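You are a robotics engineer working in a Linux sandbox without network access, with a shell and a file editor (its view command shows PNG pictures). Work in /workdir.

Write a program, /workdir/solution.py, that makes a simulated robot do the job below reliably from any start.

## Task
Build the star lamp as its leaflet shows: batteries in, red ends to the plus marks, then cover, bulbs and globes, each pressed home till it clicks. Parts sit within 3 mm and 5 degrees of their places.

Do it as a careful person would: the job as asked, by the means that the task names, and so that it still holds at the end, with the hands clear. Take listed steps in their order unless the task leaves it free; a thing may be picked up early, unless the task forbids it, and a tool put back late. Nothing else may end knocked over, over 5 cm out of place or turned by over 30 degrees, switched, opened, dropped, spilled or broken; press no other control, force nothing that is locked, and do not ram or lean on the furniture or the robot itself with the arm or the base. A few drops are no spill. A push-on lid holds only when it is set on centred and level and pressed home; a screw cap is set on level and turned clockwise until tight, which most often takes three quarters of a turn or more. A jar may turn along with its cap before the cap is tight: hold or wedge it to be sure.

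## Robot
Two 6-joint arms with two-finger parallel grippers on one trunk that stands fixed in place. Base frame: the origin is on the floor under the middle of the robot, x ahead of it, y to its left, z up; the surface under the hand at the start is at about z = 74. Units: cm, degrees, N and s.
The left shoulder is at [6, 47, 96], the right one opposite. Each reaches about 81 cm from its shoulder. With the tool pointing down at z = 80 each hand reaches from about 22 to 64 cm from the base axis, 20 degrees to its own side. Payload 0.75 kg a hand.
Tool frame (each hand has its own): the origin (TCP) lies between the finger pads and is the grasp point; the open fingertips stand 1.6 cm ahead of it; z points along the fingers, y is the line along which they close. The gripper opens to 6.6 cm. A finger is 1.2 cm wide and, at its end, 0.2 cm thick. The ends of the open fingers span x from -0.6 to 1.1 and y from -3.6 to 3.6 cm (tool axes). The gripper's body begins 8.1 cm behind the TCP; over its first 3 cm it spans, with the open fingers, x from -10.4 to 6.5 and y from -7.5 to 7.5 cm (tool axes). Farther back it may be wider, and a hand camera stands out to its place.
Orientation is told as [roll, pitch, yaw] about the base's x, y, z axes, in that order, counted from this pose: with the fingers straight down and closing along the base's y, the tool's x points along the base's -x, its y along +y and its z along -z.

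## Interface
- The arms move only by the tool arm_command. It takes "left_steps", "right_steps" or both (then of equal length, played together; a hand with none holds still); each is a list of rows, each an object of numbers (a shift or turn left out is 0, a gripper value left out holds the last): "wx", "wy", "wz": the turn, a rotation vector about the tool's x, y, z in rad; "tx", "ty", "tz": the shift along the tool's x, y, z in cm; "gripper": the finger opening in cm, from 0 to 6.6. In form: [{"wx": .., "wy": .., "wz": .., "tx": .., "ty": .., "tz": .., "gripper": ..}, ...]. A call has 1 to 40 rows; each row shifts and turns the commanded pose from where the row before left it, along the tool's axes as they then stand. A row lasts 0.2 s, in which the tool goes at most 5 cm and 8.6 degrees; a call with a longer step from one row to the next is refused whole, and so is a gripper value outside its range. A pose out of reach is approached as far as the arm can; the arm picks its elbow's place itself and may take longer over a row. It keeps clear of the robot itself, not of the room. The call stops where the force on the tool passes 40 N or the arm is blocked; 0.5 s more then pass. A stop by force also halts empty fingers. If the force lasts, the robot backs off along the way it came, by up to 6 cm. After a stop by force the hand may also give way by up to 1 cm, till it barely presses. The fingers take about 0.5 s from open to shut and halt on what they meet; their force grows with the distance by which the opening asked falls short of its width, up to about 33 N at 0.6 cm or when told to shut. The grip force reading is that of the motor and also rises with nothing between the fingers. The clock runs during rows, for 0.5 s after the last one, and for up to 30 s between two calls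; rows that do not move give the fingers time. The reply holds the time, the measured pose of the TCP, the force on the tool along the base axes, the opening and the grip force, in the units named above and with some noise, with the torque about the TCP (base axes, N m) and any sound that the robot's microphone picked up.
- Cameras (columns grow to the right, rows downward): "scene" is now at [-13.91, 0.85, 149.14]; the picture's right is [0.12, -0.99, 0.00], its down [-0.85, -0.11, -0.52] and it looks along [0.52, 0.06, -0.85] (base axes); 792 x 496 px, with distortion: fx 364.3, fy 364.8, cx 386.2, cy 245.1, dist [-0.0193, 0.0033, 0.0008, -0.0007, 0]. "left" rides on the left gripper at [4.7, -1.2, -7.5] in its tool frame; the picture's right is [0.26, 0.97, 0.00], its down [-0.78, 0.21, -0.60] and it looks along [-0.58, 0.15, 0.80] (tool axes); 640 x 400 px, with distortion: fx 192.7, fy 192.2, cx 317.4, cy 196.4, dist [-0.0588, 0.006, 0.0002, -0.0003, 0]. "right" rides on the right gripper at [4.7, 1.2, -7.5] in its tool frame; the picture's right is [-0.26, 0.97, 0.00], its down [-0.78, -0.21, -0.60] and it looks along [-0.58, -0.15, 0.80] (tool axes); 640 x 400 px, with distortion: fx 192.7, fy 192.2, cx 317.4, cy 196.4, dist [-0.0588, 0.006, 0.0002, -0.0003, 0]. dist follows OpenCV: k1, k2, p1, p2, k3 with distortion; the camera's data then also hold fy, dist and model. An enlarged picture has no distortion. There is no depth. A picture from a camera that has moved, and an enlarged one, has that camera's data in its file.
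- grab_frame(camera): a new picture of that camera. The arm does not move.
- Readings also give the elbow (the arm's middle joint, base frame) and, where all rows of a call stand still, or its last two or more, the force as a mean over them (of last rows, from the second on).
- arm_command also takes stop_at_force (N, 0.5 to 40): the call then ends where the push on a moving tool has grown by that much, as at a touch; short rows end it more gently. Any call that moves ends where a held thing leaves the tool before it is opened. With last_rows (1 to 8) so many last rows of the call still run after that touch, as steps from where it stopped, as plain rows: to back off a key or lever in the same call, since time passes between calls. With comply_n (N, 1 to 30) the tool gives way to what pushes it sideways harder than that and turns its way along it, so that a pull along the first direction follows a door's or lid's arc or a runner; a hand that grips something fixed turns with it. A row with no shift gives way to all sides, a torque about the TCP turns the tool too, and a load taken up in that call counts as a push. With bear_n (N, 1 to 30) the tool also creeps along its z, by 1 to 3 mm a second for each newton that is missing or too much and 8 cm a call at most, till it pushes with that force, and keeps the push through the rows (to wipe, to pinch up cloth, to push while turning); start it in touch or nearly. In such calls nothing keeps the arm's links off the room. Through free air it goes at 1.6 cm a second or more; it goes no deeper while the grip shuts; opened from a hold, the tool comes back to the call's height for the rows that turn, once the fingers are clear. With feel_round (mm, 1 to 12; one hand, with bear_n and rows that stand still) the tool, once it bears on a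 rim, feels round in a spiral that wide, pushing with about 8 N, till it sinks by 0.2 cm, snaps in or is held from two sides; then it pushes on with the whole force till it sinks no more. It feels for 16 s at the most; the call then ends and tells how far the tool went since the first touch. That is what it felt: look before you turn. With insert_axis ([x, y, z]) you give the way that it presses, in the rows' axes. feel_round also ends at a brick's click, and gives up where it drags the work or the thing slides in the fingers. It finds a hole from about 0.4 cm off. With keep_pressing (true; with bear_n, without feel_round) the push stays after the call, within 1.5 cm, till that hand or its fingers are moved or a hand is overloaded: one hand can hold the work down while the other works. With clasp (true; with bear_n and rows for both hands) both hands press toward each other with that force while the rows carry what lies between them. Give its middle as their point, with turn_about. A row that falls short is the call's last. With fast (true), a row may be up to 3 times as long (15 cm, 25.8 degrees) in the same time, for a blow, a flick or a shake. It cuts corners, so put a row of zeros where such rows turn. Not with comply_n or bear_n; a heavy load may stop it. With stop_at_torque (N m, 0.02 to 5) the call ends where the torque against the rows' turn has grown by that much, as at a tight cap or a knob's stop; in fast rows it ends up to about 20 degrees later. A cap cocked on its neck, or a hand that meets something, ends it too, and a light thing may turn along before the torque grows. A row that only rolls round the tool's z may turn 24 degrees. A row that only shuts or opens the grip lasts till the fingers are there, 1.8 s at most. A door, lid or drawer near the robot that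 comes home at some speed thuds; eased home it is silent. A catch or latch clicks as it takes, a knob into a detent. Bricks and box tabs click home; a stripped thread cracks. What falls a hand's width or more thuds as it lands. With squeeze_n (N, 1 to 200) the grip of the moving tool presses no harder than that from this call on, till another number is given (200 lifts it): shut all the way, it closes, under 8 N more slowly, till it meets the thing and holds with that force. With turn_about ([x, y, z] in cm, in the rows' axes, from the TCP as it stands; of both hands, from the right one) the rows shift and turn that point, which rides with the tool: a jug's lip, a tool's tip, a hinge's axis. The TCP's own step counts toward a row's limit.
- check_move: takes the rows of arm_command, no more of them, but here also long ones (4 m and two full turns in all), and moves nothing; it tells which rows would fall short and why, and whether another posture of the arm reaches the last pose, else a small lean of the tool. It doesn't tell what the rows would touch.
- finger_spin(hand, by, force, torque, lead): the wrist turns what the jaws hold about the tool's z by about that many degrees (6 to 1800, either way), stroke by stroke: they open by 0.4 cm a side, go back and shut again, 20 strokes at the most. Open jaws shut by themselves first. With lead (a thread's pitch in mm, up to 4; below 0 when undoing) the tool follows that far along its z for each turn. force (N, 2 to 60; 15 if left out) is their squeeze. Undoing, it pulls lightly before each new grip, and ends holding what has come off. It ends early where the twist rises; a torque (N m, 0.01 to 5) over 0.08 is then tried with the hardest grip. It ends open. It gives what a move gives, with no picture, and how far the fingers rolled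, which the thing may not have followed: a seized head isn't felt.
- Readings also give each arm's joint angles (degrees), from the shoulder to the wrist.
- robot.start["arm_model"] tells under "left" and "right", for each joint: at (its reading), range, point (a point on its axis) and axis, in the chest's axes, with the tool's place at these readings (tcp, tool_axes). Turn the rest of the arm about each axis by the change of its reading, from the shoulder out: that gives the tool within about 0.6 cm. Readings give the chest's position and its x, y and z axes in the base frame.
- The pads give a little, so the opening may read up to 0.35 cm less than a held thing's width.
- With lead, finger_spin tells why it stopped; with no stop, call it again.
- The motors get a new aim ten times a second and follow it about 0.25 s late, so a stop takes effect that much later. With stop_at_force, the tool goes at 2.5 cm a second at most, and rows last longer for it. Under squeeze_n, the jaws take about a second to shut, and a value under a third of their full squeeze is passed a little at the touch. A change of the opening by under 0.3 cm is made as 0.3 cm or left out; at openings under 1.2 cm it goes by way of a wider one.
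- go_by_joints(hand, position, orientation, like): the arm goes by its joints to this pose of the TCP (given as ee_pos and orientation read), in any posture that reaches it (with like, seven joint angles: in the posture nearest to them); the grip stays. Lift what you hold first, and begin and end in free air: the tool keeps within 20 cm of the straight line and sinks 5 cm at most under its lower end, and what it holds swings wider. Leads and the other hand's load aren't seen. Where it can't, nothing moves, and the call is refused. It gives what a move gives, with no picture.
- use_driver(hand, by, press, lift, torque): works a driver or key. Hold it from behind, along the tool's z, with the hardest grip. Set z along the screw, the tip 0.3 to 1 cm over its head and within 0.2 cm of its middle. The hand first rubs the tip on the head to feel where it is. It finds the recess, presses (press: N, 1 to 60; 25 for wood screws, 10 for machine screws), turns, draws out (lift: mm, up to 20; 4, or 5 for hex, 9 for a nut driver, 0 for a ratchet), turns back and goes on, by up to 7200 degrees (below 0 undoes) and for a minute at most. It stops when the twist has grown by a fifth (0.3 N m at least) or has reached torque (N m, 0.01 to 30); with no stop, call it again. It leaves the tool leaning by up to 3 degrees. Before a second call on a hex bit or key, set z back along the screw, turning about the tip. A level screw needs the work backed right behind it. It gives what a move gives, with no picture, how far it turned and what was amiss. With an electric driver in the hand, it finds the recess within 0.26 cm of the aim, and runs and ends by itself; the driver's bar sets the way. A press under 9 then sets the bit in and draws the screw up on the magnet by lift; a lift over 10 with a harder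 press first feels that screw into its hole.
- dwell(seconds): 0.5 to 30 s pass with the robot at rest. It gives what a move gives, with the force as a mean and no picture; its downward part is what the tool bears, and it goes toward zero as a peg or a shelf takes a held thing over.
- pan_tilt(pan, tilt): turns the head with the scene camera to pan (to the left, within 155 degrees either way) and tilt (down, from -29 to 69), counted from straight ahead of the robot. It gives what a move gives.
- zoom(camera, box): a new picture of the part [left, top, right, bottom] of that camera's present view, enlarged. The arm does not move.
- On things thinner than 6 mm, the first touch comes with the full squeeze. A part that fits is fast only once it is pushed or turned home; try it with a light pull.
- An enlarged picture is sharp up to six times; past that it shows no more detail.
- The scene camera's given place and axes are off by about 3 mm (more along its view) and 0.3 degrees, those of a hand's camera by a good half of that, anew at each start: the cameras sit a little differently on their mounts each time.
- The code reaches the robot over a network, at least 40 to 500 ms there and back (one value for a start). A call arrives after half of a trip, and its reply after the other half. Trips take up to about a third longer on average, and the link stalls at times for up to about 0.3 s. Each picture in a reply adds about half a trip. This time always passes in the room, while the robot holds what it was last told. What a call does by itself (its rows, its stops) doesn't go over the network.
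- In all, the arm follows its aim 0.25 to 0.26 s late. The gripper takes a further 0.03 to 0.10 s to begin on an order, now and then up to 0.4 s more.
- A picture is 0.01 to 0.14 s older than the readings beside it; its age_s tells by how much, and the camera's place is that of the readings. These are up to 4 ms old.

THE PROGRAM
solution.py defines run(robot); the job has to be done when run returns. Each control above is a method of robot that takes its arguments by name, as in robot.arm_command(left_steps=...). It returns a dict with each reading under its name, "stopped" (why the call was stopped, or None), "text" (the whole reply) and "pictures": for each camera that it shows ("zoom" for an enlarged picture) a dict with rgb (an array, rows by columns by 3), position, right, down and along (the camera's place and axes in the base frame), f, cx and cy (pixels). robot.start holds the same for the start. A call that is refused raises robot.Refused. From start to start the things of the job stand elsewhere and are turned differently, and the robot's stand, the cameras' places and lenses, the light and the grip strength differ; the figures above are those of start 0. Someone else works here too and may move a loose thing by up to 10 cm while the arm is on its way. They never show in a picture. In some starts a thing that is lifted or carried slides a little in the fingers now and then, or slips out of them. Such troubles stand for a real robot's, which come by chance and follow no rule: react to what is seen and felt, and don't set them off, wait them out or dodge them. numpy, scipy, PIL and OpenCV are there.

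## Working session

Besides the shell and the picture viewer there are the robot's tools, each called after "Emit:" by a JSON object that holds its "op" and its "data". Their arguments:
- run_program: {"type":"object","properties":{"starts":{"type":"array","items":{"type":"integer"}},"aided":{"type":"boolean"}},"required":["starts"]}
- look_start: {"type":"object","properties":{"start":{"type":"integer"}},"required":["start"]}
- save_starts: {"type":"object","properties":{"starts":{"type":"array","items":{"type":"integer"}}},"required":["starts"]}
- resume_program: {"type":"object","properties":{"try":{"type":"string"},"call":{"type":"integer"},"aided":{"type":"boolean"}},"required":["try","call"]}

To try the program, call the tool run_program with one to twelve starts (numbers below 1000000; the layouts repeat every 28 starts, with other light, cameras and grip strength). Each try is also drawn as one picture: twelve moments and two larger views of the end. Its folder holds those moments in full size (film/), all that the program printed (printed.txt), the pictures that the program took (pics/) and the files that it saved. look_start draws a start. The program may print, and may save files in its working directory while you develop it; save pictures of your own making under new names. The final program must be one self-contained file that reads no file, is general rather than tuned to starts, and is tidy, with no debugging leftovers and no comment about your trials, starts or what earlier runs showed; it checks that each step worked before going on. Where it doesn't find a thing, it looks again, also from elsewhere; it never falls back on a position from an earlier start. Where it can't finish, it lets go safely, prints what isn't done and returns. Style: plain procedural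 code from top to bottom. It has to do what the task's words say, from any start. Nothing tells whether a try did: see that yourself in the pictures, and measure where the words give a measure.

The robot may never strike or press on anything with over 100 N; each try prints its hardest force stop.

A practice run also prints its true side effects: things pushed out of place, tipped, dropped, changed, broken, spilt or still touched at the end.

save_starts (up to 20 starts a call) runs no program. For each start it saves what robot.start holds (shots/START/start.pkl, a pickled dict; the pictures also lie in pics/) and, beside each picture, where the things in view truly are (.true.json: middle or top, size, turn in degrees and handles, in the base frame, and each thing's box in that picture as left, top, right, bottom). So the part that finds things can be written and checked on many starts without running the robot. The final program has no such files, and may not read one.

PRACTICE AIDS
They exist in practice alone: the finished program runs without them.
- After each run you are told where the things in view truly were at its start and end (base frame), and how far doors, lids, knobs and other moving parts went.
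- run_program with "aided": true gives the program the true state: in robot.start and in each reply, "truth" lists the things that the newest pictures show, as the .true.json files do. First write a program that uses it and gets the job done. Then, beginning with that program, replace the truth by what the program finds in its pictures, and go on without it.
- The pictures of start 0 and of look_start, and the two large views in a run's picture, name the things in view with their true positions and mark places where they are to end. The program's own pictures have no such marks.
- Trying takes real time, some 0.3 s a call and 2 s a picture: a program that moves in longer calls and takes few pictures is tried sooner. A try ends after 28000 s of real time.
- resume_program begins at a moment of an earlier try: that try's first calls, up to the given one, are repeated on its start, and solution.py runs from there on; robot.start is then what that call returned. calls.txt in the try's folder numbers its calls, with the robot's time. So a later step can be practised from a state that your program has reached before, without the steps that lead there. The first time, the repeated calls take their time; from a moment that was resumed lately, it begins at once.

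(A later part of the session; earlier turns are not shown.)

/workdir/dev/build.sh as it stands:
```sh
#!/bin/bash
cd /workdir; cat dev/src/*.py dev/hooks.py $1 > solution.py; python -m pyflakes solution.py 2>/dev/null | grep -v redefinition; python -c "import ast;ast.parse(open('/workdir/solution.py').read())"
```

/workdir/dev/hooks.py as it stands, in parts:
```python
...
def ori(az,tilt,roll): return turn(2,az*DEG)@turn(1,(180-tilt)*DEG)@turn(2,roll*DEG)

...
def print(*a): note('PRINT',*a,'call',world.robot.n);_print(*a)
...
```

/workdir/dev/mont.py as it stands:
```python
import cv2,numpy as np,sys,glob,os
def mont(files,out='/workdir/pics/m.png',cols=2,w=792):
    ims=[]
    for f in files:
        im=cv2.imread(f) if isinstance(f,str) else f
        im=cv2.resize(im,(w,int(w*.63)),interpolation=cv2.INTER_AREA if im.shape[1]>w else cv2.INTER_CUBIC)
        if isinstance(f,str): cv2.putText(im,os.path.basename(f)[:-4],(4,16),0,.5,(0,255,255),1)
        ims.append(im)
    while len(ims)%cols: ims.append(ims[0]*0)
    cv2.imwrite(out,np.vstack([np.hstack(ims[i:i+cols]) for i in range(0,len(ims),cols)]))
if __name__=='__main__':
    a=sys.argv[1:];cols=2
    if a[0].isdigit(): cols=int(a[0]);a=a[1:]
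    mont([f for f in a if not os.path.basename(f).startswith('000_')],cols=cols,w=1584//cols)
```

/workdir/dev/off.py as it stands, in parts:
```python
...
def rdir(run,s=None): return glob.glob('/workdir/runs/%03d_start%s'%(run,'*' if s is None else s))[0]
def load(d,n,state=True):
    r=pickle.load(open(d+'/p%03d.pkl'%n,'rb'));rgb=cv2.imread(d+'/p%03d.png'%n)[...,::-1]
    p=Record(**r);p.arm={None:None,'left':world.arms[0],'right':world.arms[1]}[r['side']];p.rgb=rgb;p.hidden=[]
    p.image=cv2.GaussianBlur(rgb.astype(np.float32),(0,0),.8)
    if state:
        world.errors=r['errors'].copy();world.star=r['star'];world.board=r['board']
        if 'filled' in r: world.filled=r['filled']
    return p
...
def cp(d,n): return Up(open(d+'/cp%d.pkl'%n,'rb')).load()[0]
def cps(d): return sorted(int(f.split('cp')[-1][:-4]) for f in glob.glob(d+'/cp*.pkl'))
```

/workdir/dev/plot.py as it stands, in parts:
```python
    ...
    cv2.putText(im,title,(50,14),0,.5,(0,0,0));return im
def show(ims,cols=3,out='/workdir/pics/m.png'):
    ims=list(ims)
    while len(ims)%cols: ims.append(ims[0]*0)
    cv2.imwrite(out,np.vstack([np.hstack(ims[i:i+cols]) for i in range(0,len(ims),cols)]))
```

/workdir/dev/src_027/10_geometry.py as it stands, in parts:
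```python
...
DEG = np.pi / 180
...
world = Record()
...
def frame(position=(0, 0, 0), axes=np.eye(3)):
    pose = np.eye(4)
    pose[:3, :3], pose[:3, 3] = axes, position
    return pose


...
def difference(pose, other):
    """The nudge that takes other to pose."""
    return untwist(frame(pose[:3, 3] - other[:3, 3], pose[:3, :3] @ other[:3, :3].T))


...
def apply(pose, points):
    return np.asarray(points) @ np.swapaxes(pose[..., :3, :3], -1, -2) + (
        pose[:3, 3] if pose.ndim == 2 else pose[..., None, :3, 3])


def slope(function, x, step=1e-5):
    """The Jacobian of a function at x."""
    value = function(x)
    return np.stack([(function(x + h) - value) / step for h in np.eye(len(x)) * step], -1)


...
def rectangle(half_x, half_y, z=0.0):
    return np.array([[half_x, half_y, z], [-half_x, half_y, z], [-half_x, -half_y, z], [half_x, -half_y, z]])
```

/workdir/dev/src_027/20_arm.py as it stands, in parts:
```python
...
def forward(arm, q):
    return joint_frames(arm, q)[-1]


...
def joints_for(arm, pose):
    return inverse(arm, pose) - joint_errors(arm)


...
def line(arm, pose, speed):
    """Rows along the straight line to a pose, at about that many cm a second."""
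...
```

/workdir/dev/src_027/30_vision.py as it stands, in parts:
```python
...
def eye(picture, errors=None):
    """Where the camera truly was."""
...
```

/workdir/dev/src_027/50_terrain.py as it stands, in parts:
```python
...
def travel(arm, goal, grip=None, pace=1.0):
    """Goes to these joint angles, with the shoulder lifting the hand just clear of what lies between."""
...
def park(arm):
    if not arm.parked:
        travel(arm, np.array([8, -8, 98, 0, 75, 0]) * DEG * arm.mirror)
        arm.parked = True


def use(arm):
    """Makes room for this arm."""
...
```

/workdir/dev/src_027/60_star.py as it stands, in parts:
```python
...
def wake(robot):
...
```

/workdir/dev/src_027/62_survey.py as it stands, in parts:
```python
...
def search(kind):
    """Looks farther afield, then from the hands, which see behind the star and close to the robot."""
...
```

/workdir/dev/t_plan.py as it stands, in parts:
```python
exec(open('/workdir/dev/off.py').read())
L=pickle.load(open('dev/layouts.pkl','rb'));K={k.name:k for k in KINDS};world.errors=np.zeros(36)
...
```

```bash
cd /workdir; cat > /tmp/b.py <<'E'
import re,glob,numpy as np,collections,sys
np.set_printoptions(precision=3,suppress=True,linewidth=170)
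R=collections.defaultdict(list);X=collections.defaultdict(list)
for d in sorted(glob.glob('/workdir/runs/%s_*'%sys.argv[1])):
    for l in open(d+'/log.txt'):
        m=re.search(r' R (\S+) (\w+) (\[.*?\]) (\[.*?\]) (\S+)',l)
        if m: R[m[1]].append(eval(m[3])+eval(m[4])+[float(m[5])])
        m=re.search(r' X (\S+) (\[.*?\]) (\S+) (\d+)',l)
        if m: X[m[1]].append(eval(m[2])[:2]+[float(m[3]),int(m[4])])
for k,v in R.items():
    v=np.array(v);r=np.hypot(v[:,0],v[:,1]);print('%-11s'%k,len(v),'lat med/90/max',np.percentile(r,[50,90,100]),'z mean/sd %.2f %.2f'%(v[:,2].mean(),v[:,2].std()),'Fz %.1f %.1f'%(v[:,-1].mean(),v[:,-1].std()))
for a,b in (('A_travel','A_still0'),('A_still0','A_still1'),('A_dip','A_dipstill')):
    if a in R: print(a,b,np.percentile(np.linalg.norm(np.array(R[a])[:,:3]-np.array(R[b])[:,:3],axis=1),[50,90,100]))
for k,v in X.items():
    v=np.array(v);r=np.hypot(v[:,0],v[:,1]);print('X',k,len(v),np.percentile(r,[50,90,100]),v[:,2].mean(),v[:,2].std(),v[:,3].mean())
E
python /tmp/b.py 030; grep -h 'X C' runs/030_start17/log.txt; grep -h ' R B' runs/030_start17/log.txt | head -12
```

```text
A_travel    32 lat med/90/max [0.234 0.317 0.425] z mean/sd -0.31 0.22 Fz 0.3 1.3
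A_still0    32 lat med/90/max [0.205 0.324 0.406] z mean/sd -0.30 0.22 Fz 0.4 1.1
A_still1    32 lat med/90/max [0.197 0.329 0.409] z mean/sd -0.29 0.22 Fz 0.6 1.2
A_lined     32 lat med/90/max [0.074 0.122 0.194] z mean/sd 0.46 0.21 Fz 0.2 2.4
A_dip       32 lat med/90/max [0.13  0.269 0.328] z mean/sd -0.33 0.26 Fz 2.2 1.2
A_dipstill  32 lat med/90/max [0.138 0.263 0.382] z mean/sd -0.36 0.27 Fz 2.1 1.1
B_travel    32 lat med/90/max [0.129 0.242 0.323] z mean/sd -0.32 0.18 Fz 0.4 1.4
B_1.00      32 lat med/90/max [0.105 0.172 0.348] z mean/sd 0.03 0.15 Fz 1.6 2.4
B_0.60      32 lat med/90/max [0.077 0.176 0.219] z mean/sd -0.01 0.21 Fz 1.4 2.4
B_0.25      32 lat med/90/max [0.086 0.191 0.271] z mean/sd -0.02 0.19 Fz 1.8 2.1
B_-0.15     32 lat med/90/max [0.084 0.158 0.242] z mean/sd -0.04 0.23 Fz 2.4 1.7
B_-0.60     32 lat med/90/max [0.111 0.179 0.279] z mean/sd -0.03 0.20 Fz 2.1 1.8
C_travel    32 lat med/90/max [0.177 0.323 0.448] z mean/sd -0.37 0.22 Fz 0.3 1.2
C_0         32 lat med/90/max [0.097 0.135 0.178] z mean/sd 0.00 0.00 Fz 0.7 2.5
C_1         29 lat med/90/max [0.094 0.142 0.35 ] z mean/sd 0.00 0.00 Fz 0.1 2.3
C_2         27 lat med/90/max [0.068 0.173 0.225] z mean/sd 0.00 0.00 Fz 0.0 2.0
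C_3         23 lat med/90/max [0.061 0.146 0.196] z mean/sd 0.00 0.00 Fz -0.4 2.4
C_4         16 lat med/90/max [0.082 0.14  0.145] z mean/sd 0.00 0.00 Fz -0.1 2.5
A_travel A_still0 [0.044 0.07  0.093]
A_still0 A_still1 [0.022 0.04  0.045]
A_dip A_dipstill [0.033 0.073 0.202]
X A 32 [0.13  0.187 0.272] -0.3259375 0.259914161010419 4.0
X C 32 [0.1   0.191 0.249] -0.31625000000000003 0.23803558032361463 6.375
   57 X C [0.167, -0.073, 0.0] -0.54 8 [0.29 0.09 0.01]
  110 X C [-0.071, 0.121, 0.0] -0.41 8 [0.97 0.94 0.08]
  154 X C [-0.033, -0.093, 0.0] 0.05 7 [-0.05  0.01  0.18]
  214 X C [0.02, 0.046, 0.0] -0.75 8 [0.95 0.52 0.08]
  267 X C [0.01, -0.016, 0.0] -0.29 4 [-0.29  0.54 -0.15]
  314 X C [-0.019, -0.154, 0.0] -0.24 4 [-0.78  0.62  0.14]
  372 X C [-0.022, -0.037, 0.0] 0.22 7 [ 0.18  0.03 -0.04]
  414 X C [-0.073, -0.006, 0.0] -0.18 3 [-0.64 -0.07  0.04]
   29 R B_travel left [-0.184, 0.04, -0.359] [-0.21, 0.72, -0.91, 0.56, 0.44, -0.34] -2.1
   31 R B_1.00 left [0.156, -0.311, 0.009] [0.1, -0.09, 0.82, 0.46, -0.47, 0.0] 3.9
   32 R B_0.60 left [-0.089, 0.077, -0.029] [0.07, -2.45, 1.18, 0.58, -0.86, 0.07] 0.4
   34 R B_0.25 left [0.077, 0.105, 0.14] [0.06, -2.22, 0.99, 0.28, -0.71, 0.1] -1.4
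   36 R B_-0.15 left [0.067, 0.007, -0.04] [0.01, 0.37, 0.6, 0.15, -0.21, 0.08] 2.4
   37 R B_-0.60 left [-0.18, 0.213, -0.399] [-0.04, 0.33, 0.08, 0.12, -0.24, 0.08] -1.7
   83 R B_travel left [-0.164, 0.132, -0.61] [0.07, 0.69, -0.8, 0.81, 0.19, -0.79] 0.4
   84 R B_1.00 left [0.023, -0.059, -0.129] [0.12, 0.6, -0.55, 0.39, -0.02, -0.44] 2.6
   86 R B_0.60 left [0.086, -0.113, 0.27] [0.13, 0.74, 0.03, 0.5, 0.06, -0.28] 3.3
   88 R B_0.25 left [0.065, 0.015, -0.014] [0.16, 0.64, 0.18, -0.49, -0.08, 0.58] 2.6
   89 R B_-0.15 left [-0.024, -0.025, 0.064] [0.08, 0.71, 0.07, 0.66, -0.09, -0.46] 3.5
   91 R B_-0.60 left [0.068, 0.166, -0.23] [-0.21, 0.5, 0.2, -0.18, -0.36, 0.21] 2.5
```

```bash
cd /workdir; cat > /tmp/b.py <<'E'
exec(open('/workdir/dev/off.py').read())
import matplotlib;matplotlib.use('Agg');import matplotlib.pyplot as plt
def torques(a):
    J=slope(lambda q:difference(forward(a,q),forward(a,a.q)),a.q);return -J.T@np.r_[a.force,100*np.array(a.moment)]
fig,ax=plt.subplots(2,6,figsize=(18,7))
for r,s in enumerate((5,16)):
    d=rdir(27,s);P=[];prev=None
    for n in cps(d):
        w=cp(d,n)
        if w['t']>800: break
        if prev:
            for a,b in zip(w['arms'],prev['arms']):
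                if np.abs(a.aim-b.aim).max()>1e-5 and a.side=='right' and abs(a.force[2])<7: P.append(np.r_[(a.aim-a.q)/DEG,torques(a),(a.q-b.q)/DEG])
        prev=w
    P=np.array(P)
    for j in range(6):
        ax[r,j].scatter(P[:,j],P[:,6+j],c=np.clip(P[:,12+j],-.3,.3),s=8,cmap='coolwarm');ax[r,j].set_title('j%d'%(j+1));ax[r,j].grid();ax[r,j].set_xlim(-3,3) if j==1 else ax[r,j].set_xlim(-1.5,1.5)
plt.tight_layout();plt.savefig('/workdir/pics/m.png',dpi=85)
E
python /tmp/b.py
```

```text
Traceback (most recent call last):
  File "/tmp/b.py", line 2, in <module>
    import matplotlib;matplotlib.use('Agg');import matplotlib.pyplot as plt
    ^^^^^^^^^^^^^^^^^
ModuleNotFoundError: No module named 'matplotlib'
```

View /workdir/pics/m.png

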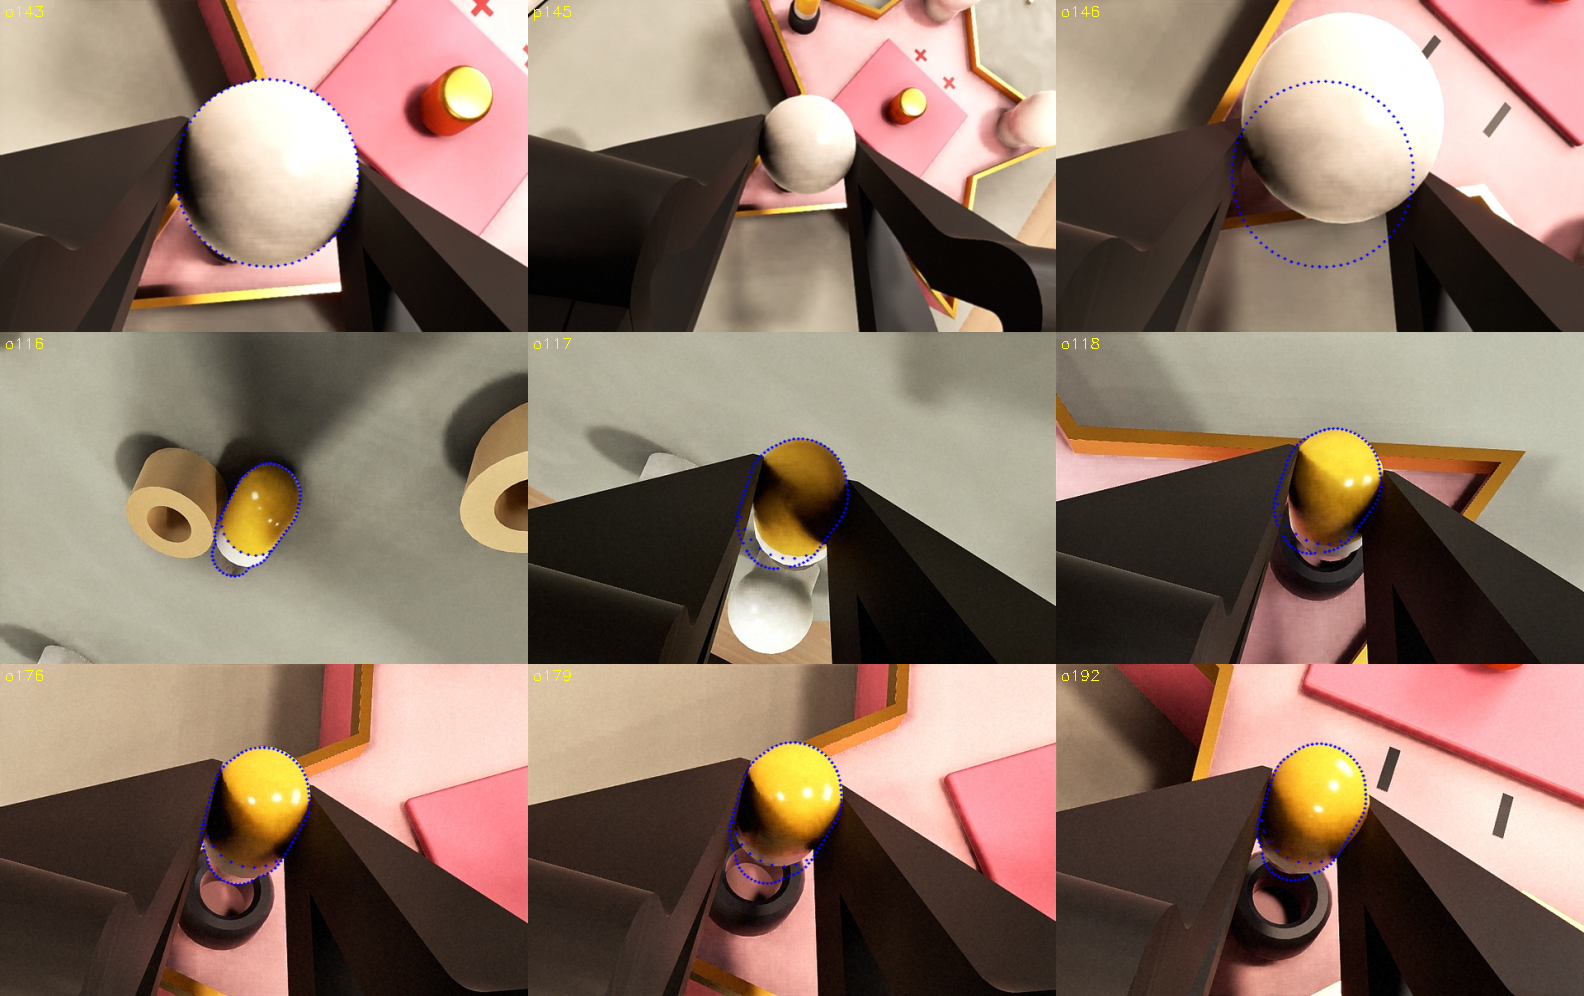

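```bash
cd /workdir; cat > dev/plot.py <<'E'
import numpy as np,cv2
def scat(x,y,c=None,title='',W=260,H=300,xl=None,yl=None):
    im=np.full((H,W,3),255,np.uint8);xl=xl or np.percentile(x,[1,99]);yl=yl or np.percentile(y,[1,99])
    f=lambda a,b:(int(10+(a-xl[0])/(xl[1]-xl[0])*(W-20)),int(H-10-(b-yl[0])/(yl[1]-yl[0])*(H-40)))
    cv2.line(im,f(0,yl[0]),f(0,yl[1]),(200,200,200));cv2.line(im,f(xl[0],0),f(xl[1],0),(200,200,200))
    for i,(a,b) in enumerate(zip(x,y)):
        k=0 if c is None else float(np.clip(c[i],-1,1));cv2.circle(im,f(a,b),2,(int(255*max(-k,0)),int(150*(1-abs(k))),int(255*max(k,0))),-1)
    cv2.putText(im,'%s x%.2g..%.2g y%.3g..%.3g'%(title,*xl,*yl),(2,12),0,0.36,(0,0,0));cv2.rectangle(im,(0,0),(W-1,H-1),(0,0,0));return im
def save(rows): cv2.imwrite('/workdir/pics/m.png',np.vstack([np.hstack(r) for r in rows]))
E
cat > /tmp/b.py <<'E'
exec(open('/workdir/dev/off.py').read())
from plot import *
def torques(a):
    J=slope(lambda q:difference(forward(a,q),forward(a,a.q)),a.q);return J.T@np.r_[a.force,100*np.array(a.moment)]*-1
rows=[]
for r,s in enumerate((5,16)):
    d=rdir(27,s);P=[];prev=None
    for n in cps(d):
        w=cp(d,n)
        if w['t']>800: break
        if prev:
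            for a,b in zip(w['arms'],prev['arms']):
                if np.abs(a.aim-b.aim).max()>1e-5 and a.side=='right' and abs(a.force[2])<7: P.append(np.r_[(a.aim-a.q)/DEG,torques(a),(a.q-b.q)/DEG])
        prev=w
    P=np.array(P)
    rows.append([scat(P[:,j],P[:,6+j],P[:,12+j]/.3,'j%d'%(j+1)) for j in range(6)])
save(rows)
E
python /tmp/b.py
```

```text
(no output)
```

View /workdir/pics/m.png

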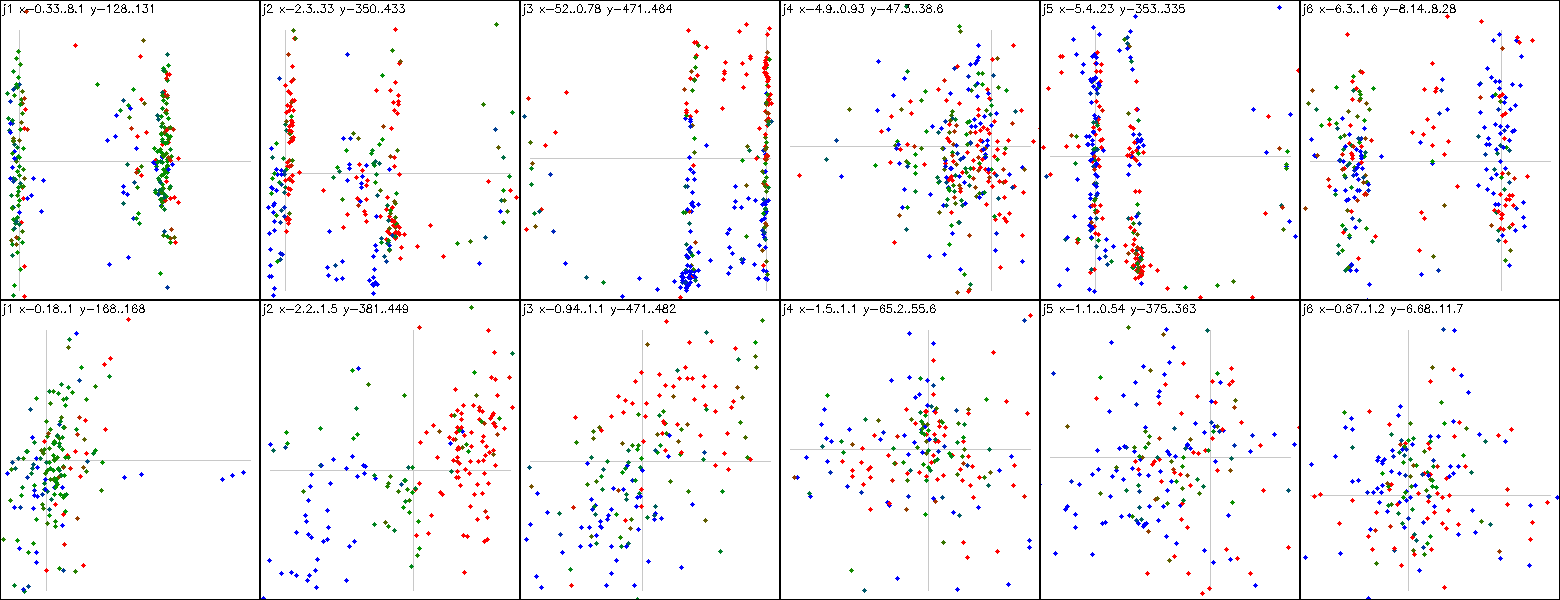

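```bash
cd /workdir; cat > /tmp/b.py <<'E'
exec(open('/workdir/dev/off.py').read())
for s in (2,3,5,16,19):
    d=rdir(27,s);hist=[];bad=[False,False]
    for n in cps(d):
        w=cp(d,n);hist.append((n,w))
        for i,a in enumerate(w['arms']):
            big=np.abs(a.bias).max()>2.2*DEG
            if big and not bad[i]:
                print('start',s,a.side)
                for m,v in hist[-4:]:
                    b=v['arms'][i];T=forward(b,b.q);print('  ',m,int(v['t']),(b.q/DEG).round(0),((b.aim-b.q)/DEG).round(1),T[:3,3].round(0),apply(T,(-10.4,0,-8.1)).round(0),b.force[2])
            bad[i]=big or bad[i] and np.abs(a.bias).max()>1*DEG
E
python /tmp/b.py | sed -E 's/ +/ /g; s/\. / /g; s/\.\]/]/g'
```

```text
start 3 right
 462 647 [ 77 37 108 -97 33 131] [-0.2 4.1 -0.9 -5.6 0.5 7.5] [28 0 79] [28 0 92] -5.8
 463 648 [ 77 34 108 -92 33 125] [-0.1 3.7 -0.5 -5.2 0.5 7.5] [28 0 81] [28 1 94] -6.2
 464 655 [-8 -6 90 1 81 0] [ 0.2 -2.2 7 -1.2 -6.1 0.9] [ 43 -52 110] [ 51 -54 120] -2.0
 471 665 [-9 -6 90 1 81 0] [ 0.3 -2 7.1 -1.3 -6 0.9] [ 43 -52 110] [ 51 -54 121] -0.7
start 3 left
 523 728 [ 8 -10 100 -1 74 -0] [-0.4 -0.3 -0.7 1 -0.3 0.3] [ 42 52 107] [ 50 53 118] 0.2
 530 740 [-71 52 58 -2 71 20] [-0.9 -0.7 2.2 0.4 -1.6 0.4] [23 -5 80] [ 24 -16 88] 3.7
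 532 741 [-71 51 61 -2 68 19] [-0.9 -3 3.7 0.2 -2.8 -0.2] [23 -5 79] [ 23 -15 87] -2.6
 533 742 [-71 51 63 -3 67 19] [-0.8 -1.7 3.5 0.3 -2.9 -0.3] [22 -5 78] [ 23 -15 86] 0.0
start 5 right
 241 346 [-9 -8 99 1 74 -1] [ 0.8 -0.7 -0.4 -1.5 0.6 0.7] [ 42 -52 107] [ 50 -54 118] 2.2
 249 360 [ 70 44 81 -42 50 -77] [ 2 2 -1.1 0.1 -0.7 -2.6] [34 0 80] [21 1 81] 3.0
 250 361 [ 70 45 81 -42 50 -76] [ 2.7 5.5 -1.5 -0.7 -3.5 -2.4] [34 -0 79] [21 1 80] 3.0
 251 363 [ 70 45 81 -43 50 -76] [ 3.6 8.9 -1.9 -1.1 -5.8 -2.7] [34 0 79] [21 1 80] 2.0
start 16 left
 513 826 [-54 54 53 38 41 125] [-0.2 -0.7 0 0.6 -0.1 -0.2] [52 -3 86] [40 1 84] -1.5
 515 836 [ 9 -8 98 -1 75 1] [-1.1 -1.7 0.5 1.4 0.1 -1.5] [ 43 52 107] [ 51 54 117] 3.6
 523 850 [-73 33 99 65 40 67] [-5 3.7 -0 3.7 -2.4 4.4] [32 1 84] [19 4 82] 3.4
 524 852 [-73 33 99 65 40 65] [-8.3 10.3 -1.7 9.4 -5.1 3.6] [32 2 84] [20 4 82] 3.0
```

```bash
cd /workdir; cat > /tmp/t.py <<'E'
_send0=_send
def run(robot):
    wake(robot);out=[]
    for arm in world.arms: park(arm)
    arm=world.arms[1];use(arm);sg=-1
    x,y,tilt=56,-7,48;az=np.degrees(np.arctan2(y*sg-arm.shoulder[1],x-arm.shoulder[0]))
    G=frame((x,y*sg,88))@ori(az+12,tilt,185)
    travel(arm,joints_for(arm,G))
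    def step(tag,dq):
        _send0(arm,[arm.aim+dq]);r=world.reply
        out.append(dict(tag=tag,aim=arm.aim.copy(),q=arm.q.copy(),j=r['right_joint angles'],pos=r['right_ee_pos'],ori=r['right_orientation'],f=r['right_force'],m=r['right_moment'],el=r['right_elbow'],t=r['time_s']))
    for k in range(14): step('still',0)
    for j,h,n in ((0,.08,12),(1,.2,18),(2,.12,14),(3,.15,14),(4,.12,12)):
        for s,m in ((1,n),(-1,n+n//2),(1,n)):
            for k in range(m): step('j%d'%j,np.eye(6)[j]*s*h*DEG)
    pickle.dump(out,open('out.pkl','wb'))
E
dev/build.sh /tmp/t.py
```

```text
(no output)
```

Emit:
{"op": "run_program", "data": {"starts": [17,5]}}

```text
start 17: the program ran to its end; ended at 298 s after 264 calls; force stops 0; side effects: none; picture: runs/031_start17/film.png
truly, at the start (base frame, cm): marquee star middle [56.1, -5.0, 76.7], turned -90.0 degrees; green battery middle [30.5, -14.5, 74.7], turned 145.0 degrees; green battery middle [46.5, -40.1, 75.6], turned 165.0 degrees; battery cover middle [40.3, -28.4, 75.9], turned 82.0 degrees; amber bulb middle [37.8, 20.0, 74.6], turned -159.0 degrees; amber bulb middle [49.6, 29.2, 75.5], turned 80.0 degrees; amber bulb middle [28.3, 10.5, 74.6], turned 50.0 degrees; amber bulb middle [40.5, 25.2, 75.5], turned 34.0 degrees; amber bulb middle [46.3, 26.5, 75.5], turned -80.0 degrees; white globe middle [61.2, 11.9, 76.7], turned -22.0 degrees; white globe middle [61.3, 24.0, 76.7], turned -56.0 degrees; white globe middle [56.5, -20.7, 76.7], turned 21.0 degrees; white globe middle [54.2, -36.1, 76.7], turned -65.0 degrees; white globe middle [60.5, -41.1, 76.7], turned -20.0 degrees; star lamp board middle [56.2, -5.0, 74.9], turned -90.0 degrees
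truly, at the end (base frame, cm): marquee star middle [56.1, -5.0, 76.7], turned -90.0 degrees; green battery middle [30.5, -14.5, 74.7], turned 145.0 degrees; green battery middle [46.5, -40.1, 75.6], turned 165.0 degrees; battery cover middle [40.3, -28.4, 75.9], turned 82.0 degrees; amber bulb middle [37.8, 20.0, 74.6], turned -159.0 degrees; amber bulb middle [49.6, 29.2, 75.5], turned 80.0 degrees; amber bulb middle [28.3, 10.5, 74.6], turned 50.0 degrees; amber bulb middle [40.5, 25.2, 75.5], turned 34.0 degrees; amber bulb middle [46.3, 26.5, 75.5], turned -80.0 degrees; white globe middle [61.2, 11.9, 76.7], turned -22.0 degrees; white globe middle [61.3, 24.0, 76.7], turned -56.0 degrees; white globe middle [56.5, -20.7, 76.7], turned 21.0 degrees; white globe middle [54.2, -36.1, 76.7], turned -65.0 degrees; white globe middle [60.5, -41.1, 76.7], turned -20.0 degrees; star lamp board middle [56.2, -5.0, 74.9], turned -90.0 degrees; star lamp leaflet middle [83.3, -5.0, 87.3], turned -90.0 degrees

start 5: the program ran to its end; ended at 261 s after 264 calls; force stops 0; side effects: none; picture: runs/031_start5/film.png
truly, at the start (base frame, cm): marquee star middle [61.1, -5.0, 76.7], turned -90.0 degrees; green battery middle [39.8, -29.7, 74.7], turned -75.0 degrees; green battery middle [36.4, -20.4, 74.7], turned -48.0 degrees; battery cover middle [50.4, -40.6, 75.9], turned -123.0 degrees; amber bulb middle [46.3, 20.3, 75.5], turned -7.0 degrees; amber bulb middle [53.4, 14.4, 75.5], turned 82.0 degrees; amber bulb middle [41.7, 13.4, 74.6], turned 171.0 degrees; amber bulb middle [48.7, 24.6, 75.5], turned -75.0 degrees; amber bulb middle [39.9, 32.6, 74.7], turned 162.0 degrees; white globe middle [57.8, 18.4, 76.7], turned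 -63.0 degrees; white globe middle [72.9, 18.0, 76.7], turned 3.0 degrees; white globe middle [65.0, -21.1, 76.7], turned 28.0 degrees; white globe middle [67.7, -33.7, 76.7], turned -23.0 degrees; white globe middle [62.9, -39.2, 76.7], turned -127.0 degrees
truly, at the end (base frame, cm): marquee star middle [61.1, -5.0, 76.7], turned -90.0 degrees; green battery middle [39.8, -29.7, 74.7], turned -75.0 degrees; green battery middle [36.4, -20.4, 74.7], turned -48.0 degrees; battery cover middle [50.4, -40.6, 75.9], turned -123.0 degrees; amber bulb middle [46.3, 20.3, 75.5], turned -7.0 degrees; amber bulb middle [53.4, 14.4, 75.5], turned 82.0 degrees; amber bulb middle [41.7, 13.4, 74.6], turned 171.0 degrees; amber bulb middle [48.7, 24.6, 75.5], turned -75.0 degrees; amber bulb middle [39.9, 32.6, 74.7], turned 162.0 degrees; white globe middle [57.8, 18.4, 76.7], turned -63.0 degrees; white globe middle [72.9, 18.0, 76.7], turned 3.0 degrees; white globe middle [65.0, -21.1, 76.7], turned 28.0 degrees; white globe middle [67.7, -33.7, 76.7], turned -23.0 degrees; white globe middle [62.9, -39.2, 76.7], turned -127.0 degrees; star lamp board middle [61.2, -5.0, 74.9], turned -90.0 degrees; star lamp leaflet middle [88.3, -5.0, 87.3], turned -90.0 degrees
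```

```bash
cd /workdir; cat > /tmp/b.py <<'E'
exec(open('/workdir/dev/off.py').read())
from plot import *
rows=[]
for s in (17,5):
    O=pickle.load(open(rdir(31,s)+'/out.pkl','rb'))
    q=np.array([o['q'] for o in O])/DEG;a=np.array([o['aim'] for o in O])/DEG;j=np.array([o['j'] for o in O])[:,[0,1,3,4,5,6]];tag=np.array([o['tag'] for o in O])
    print(q[0],'sd q',q[4:14].std(0),'sd j',j[4:14].std(0),'pos',np.array([o['pos'] for o in O[4:14]]).std(0),'ori',np.array([o['ori'] for o in O[4:14]]).std(0),'f',np.array([o['f'] for o in O[4:14]]).std(0))
    print(' q-j',(q-j).mean(0),(q-j).std(0))
    for src in (q,j):
        row=[]
        for k in range(5):
            m=tag=='j%d'%k;i0=np.argmax(m)
            row.append(scat(a[m,k]-a[i0,k],src[m,k]-a[i0,k],np.sign(np.diff(a[:,k],prepend=0))[m],'j%d'%(k+1),W=310,H=240,xl=(-3,3.6) if k==1 else (-1.2,2),yl=(-3,3.6) if k==1 else (-1.2,2)))
        rows.append(row)
save(rows)
E
python /tmp/b.py
```

```text
[ 44.38  62.82  33.2   17.22  38.38 160.86] sd q [0.02 0.12 0.15 0.07 0.07 0.06] sd j [0.05 0.05 0.   0.   0.05 0.  ] pos [0.01 0.03 0.06] ori [0.05 0.03 0.  ] f [0.47 0.6  0.49]
 q-j [-0.01  0.13 -0.24 -0.07  0.15  0.12] [0.04 0.07 0.14 0.08 0.1  0.09]
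[ 44.68  62.56  33.55  17.52  38.   160.98] sd q [0.02 0.04 0.05 0.06 0.08 0.07] sd j [0.05 0.05 0.07 0.   0.   0.  ] pos [0.01 0.02 0.03] ori [0.   0.04 0.03] f [1.54 1.71 0.55]
 q-j [ 0.01 -0.03  0.05 -0.01  0.02  0.04] [0.03 0.06 0.13 0.08 0.09 0.09]
```

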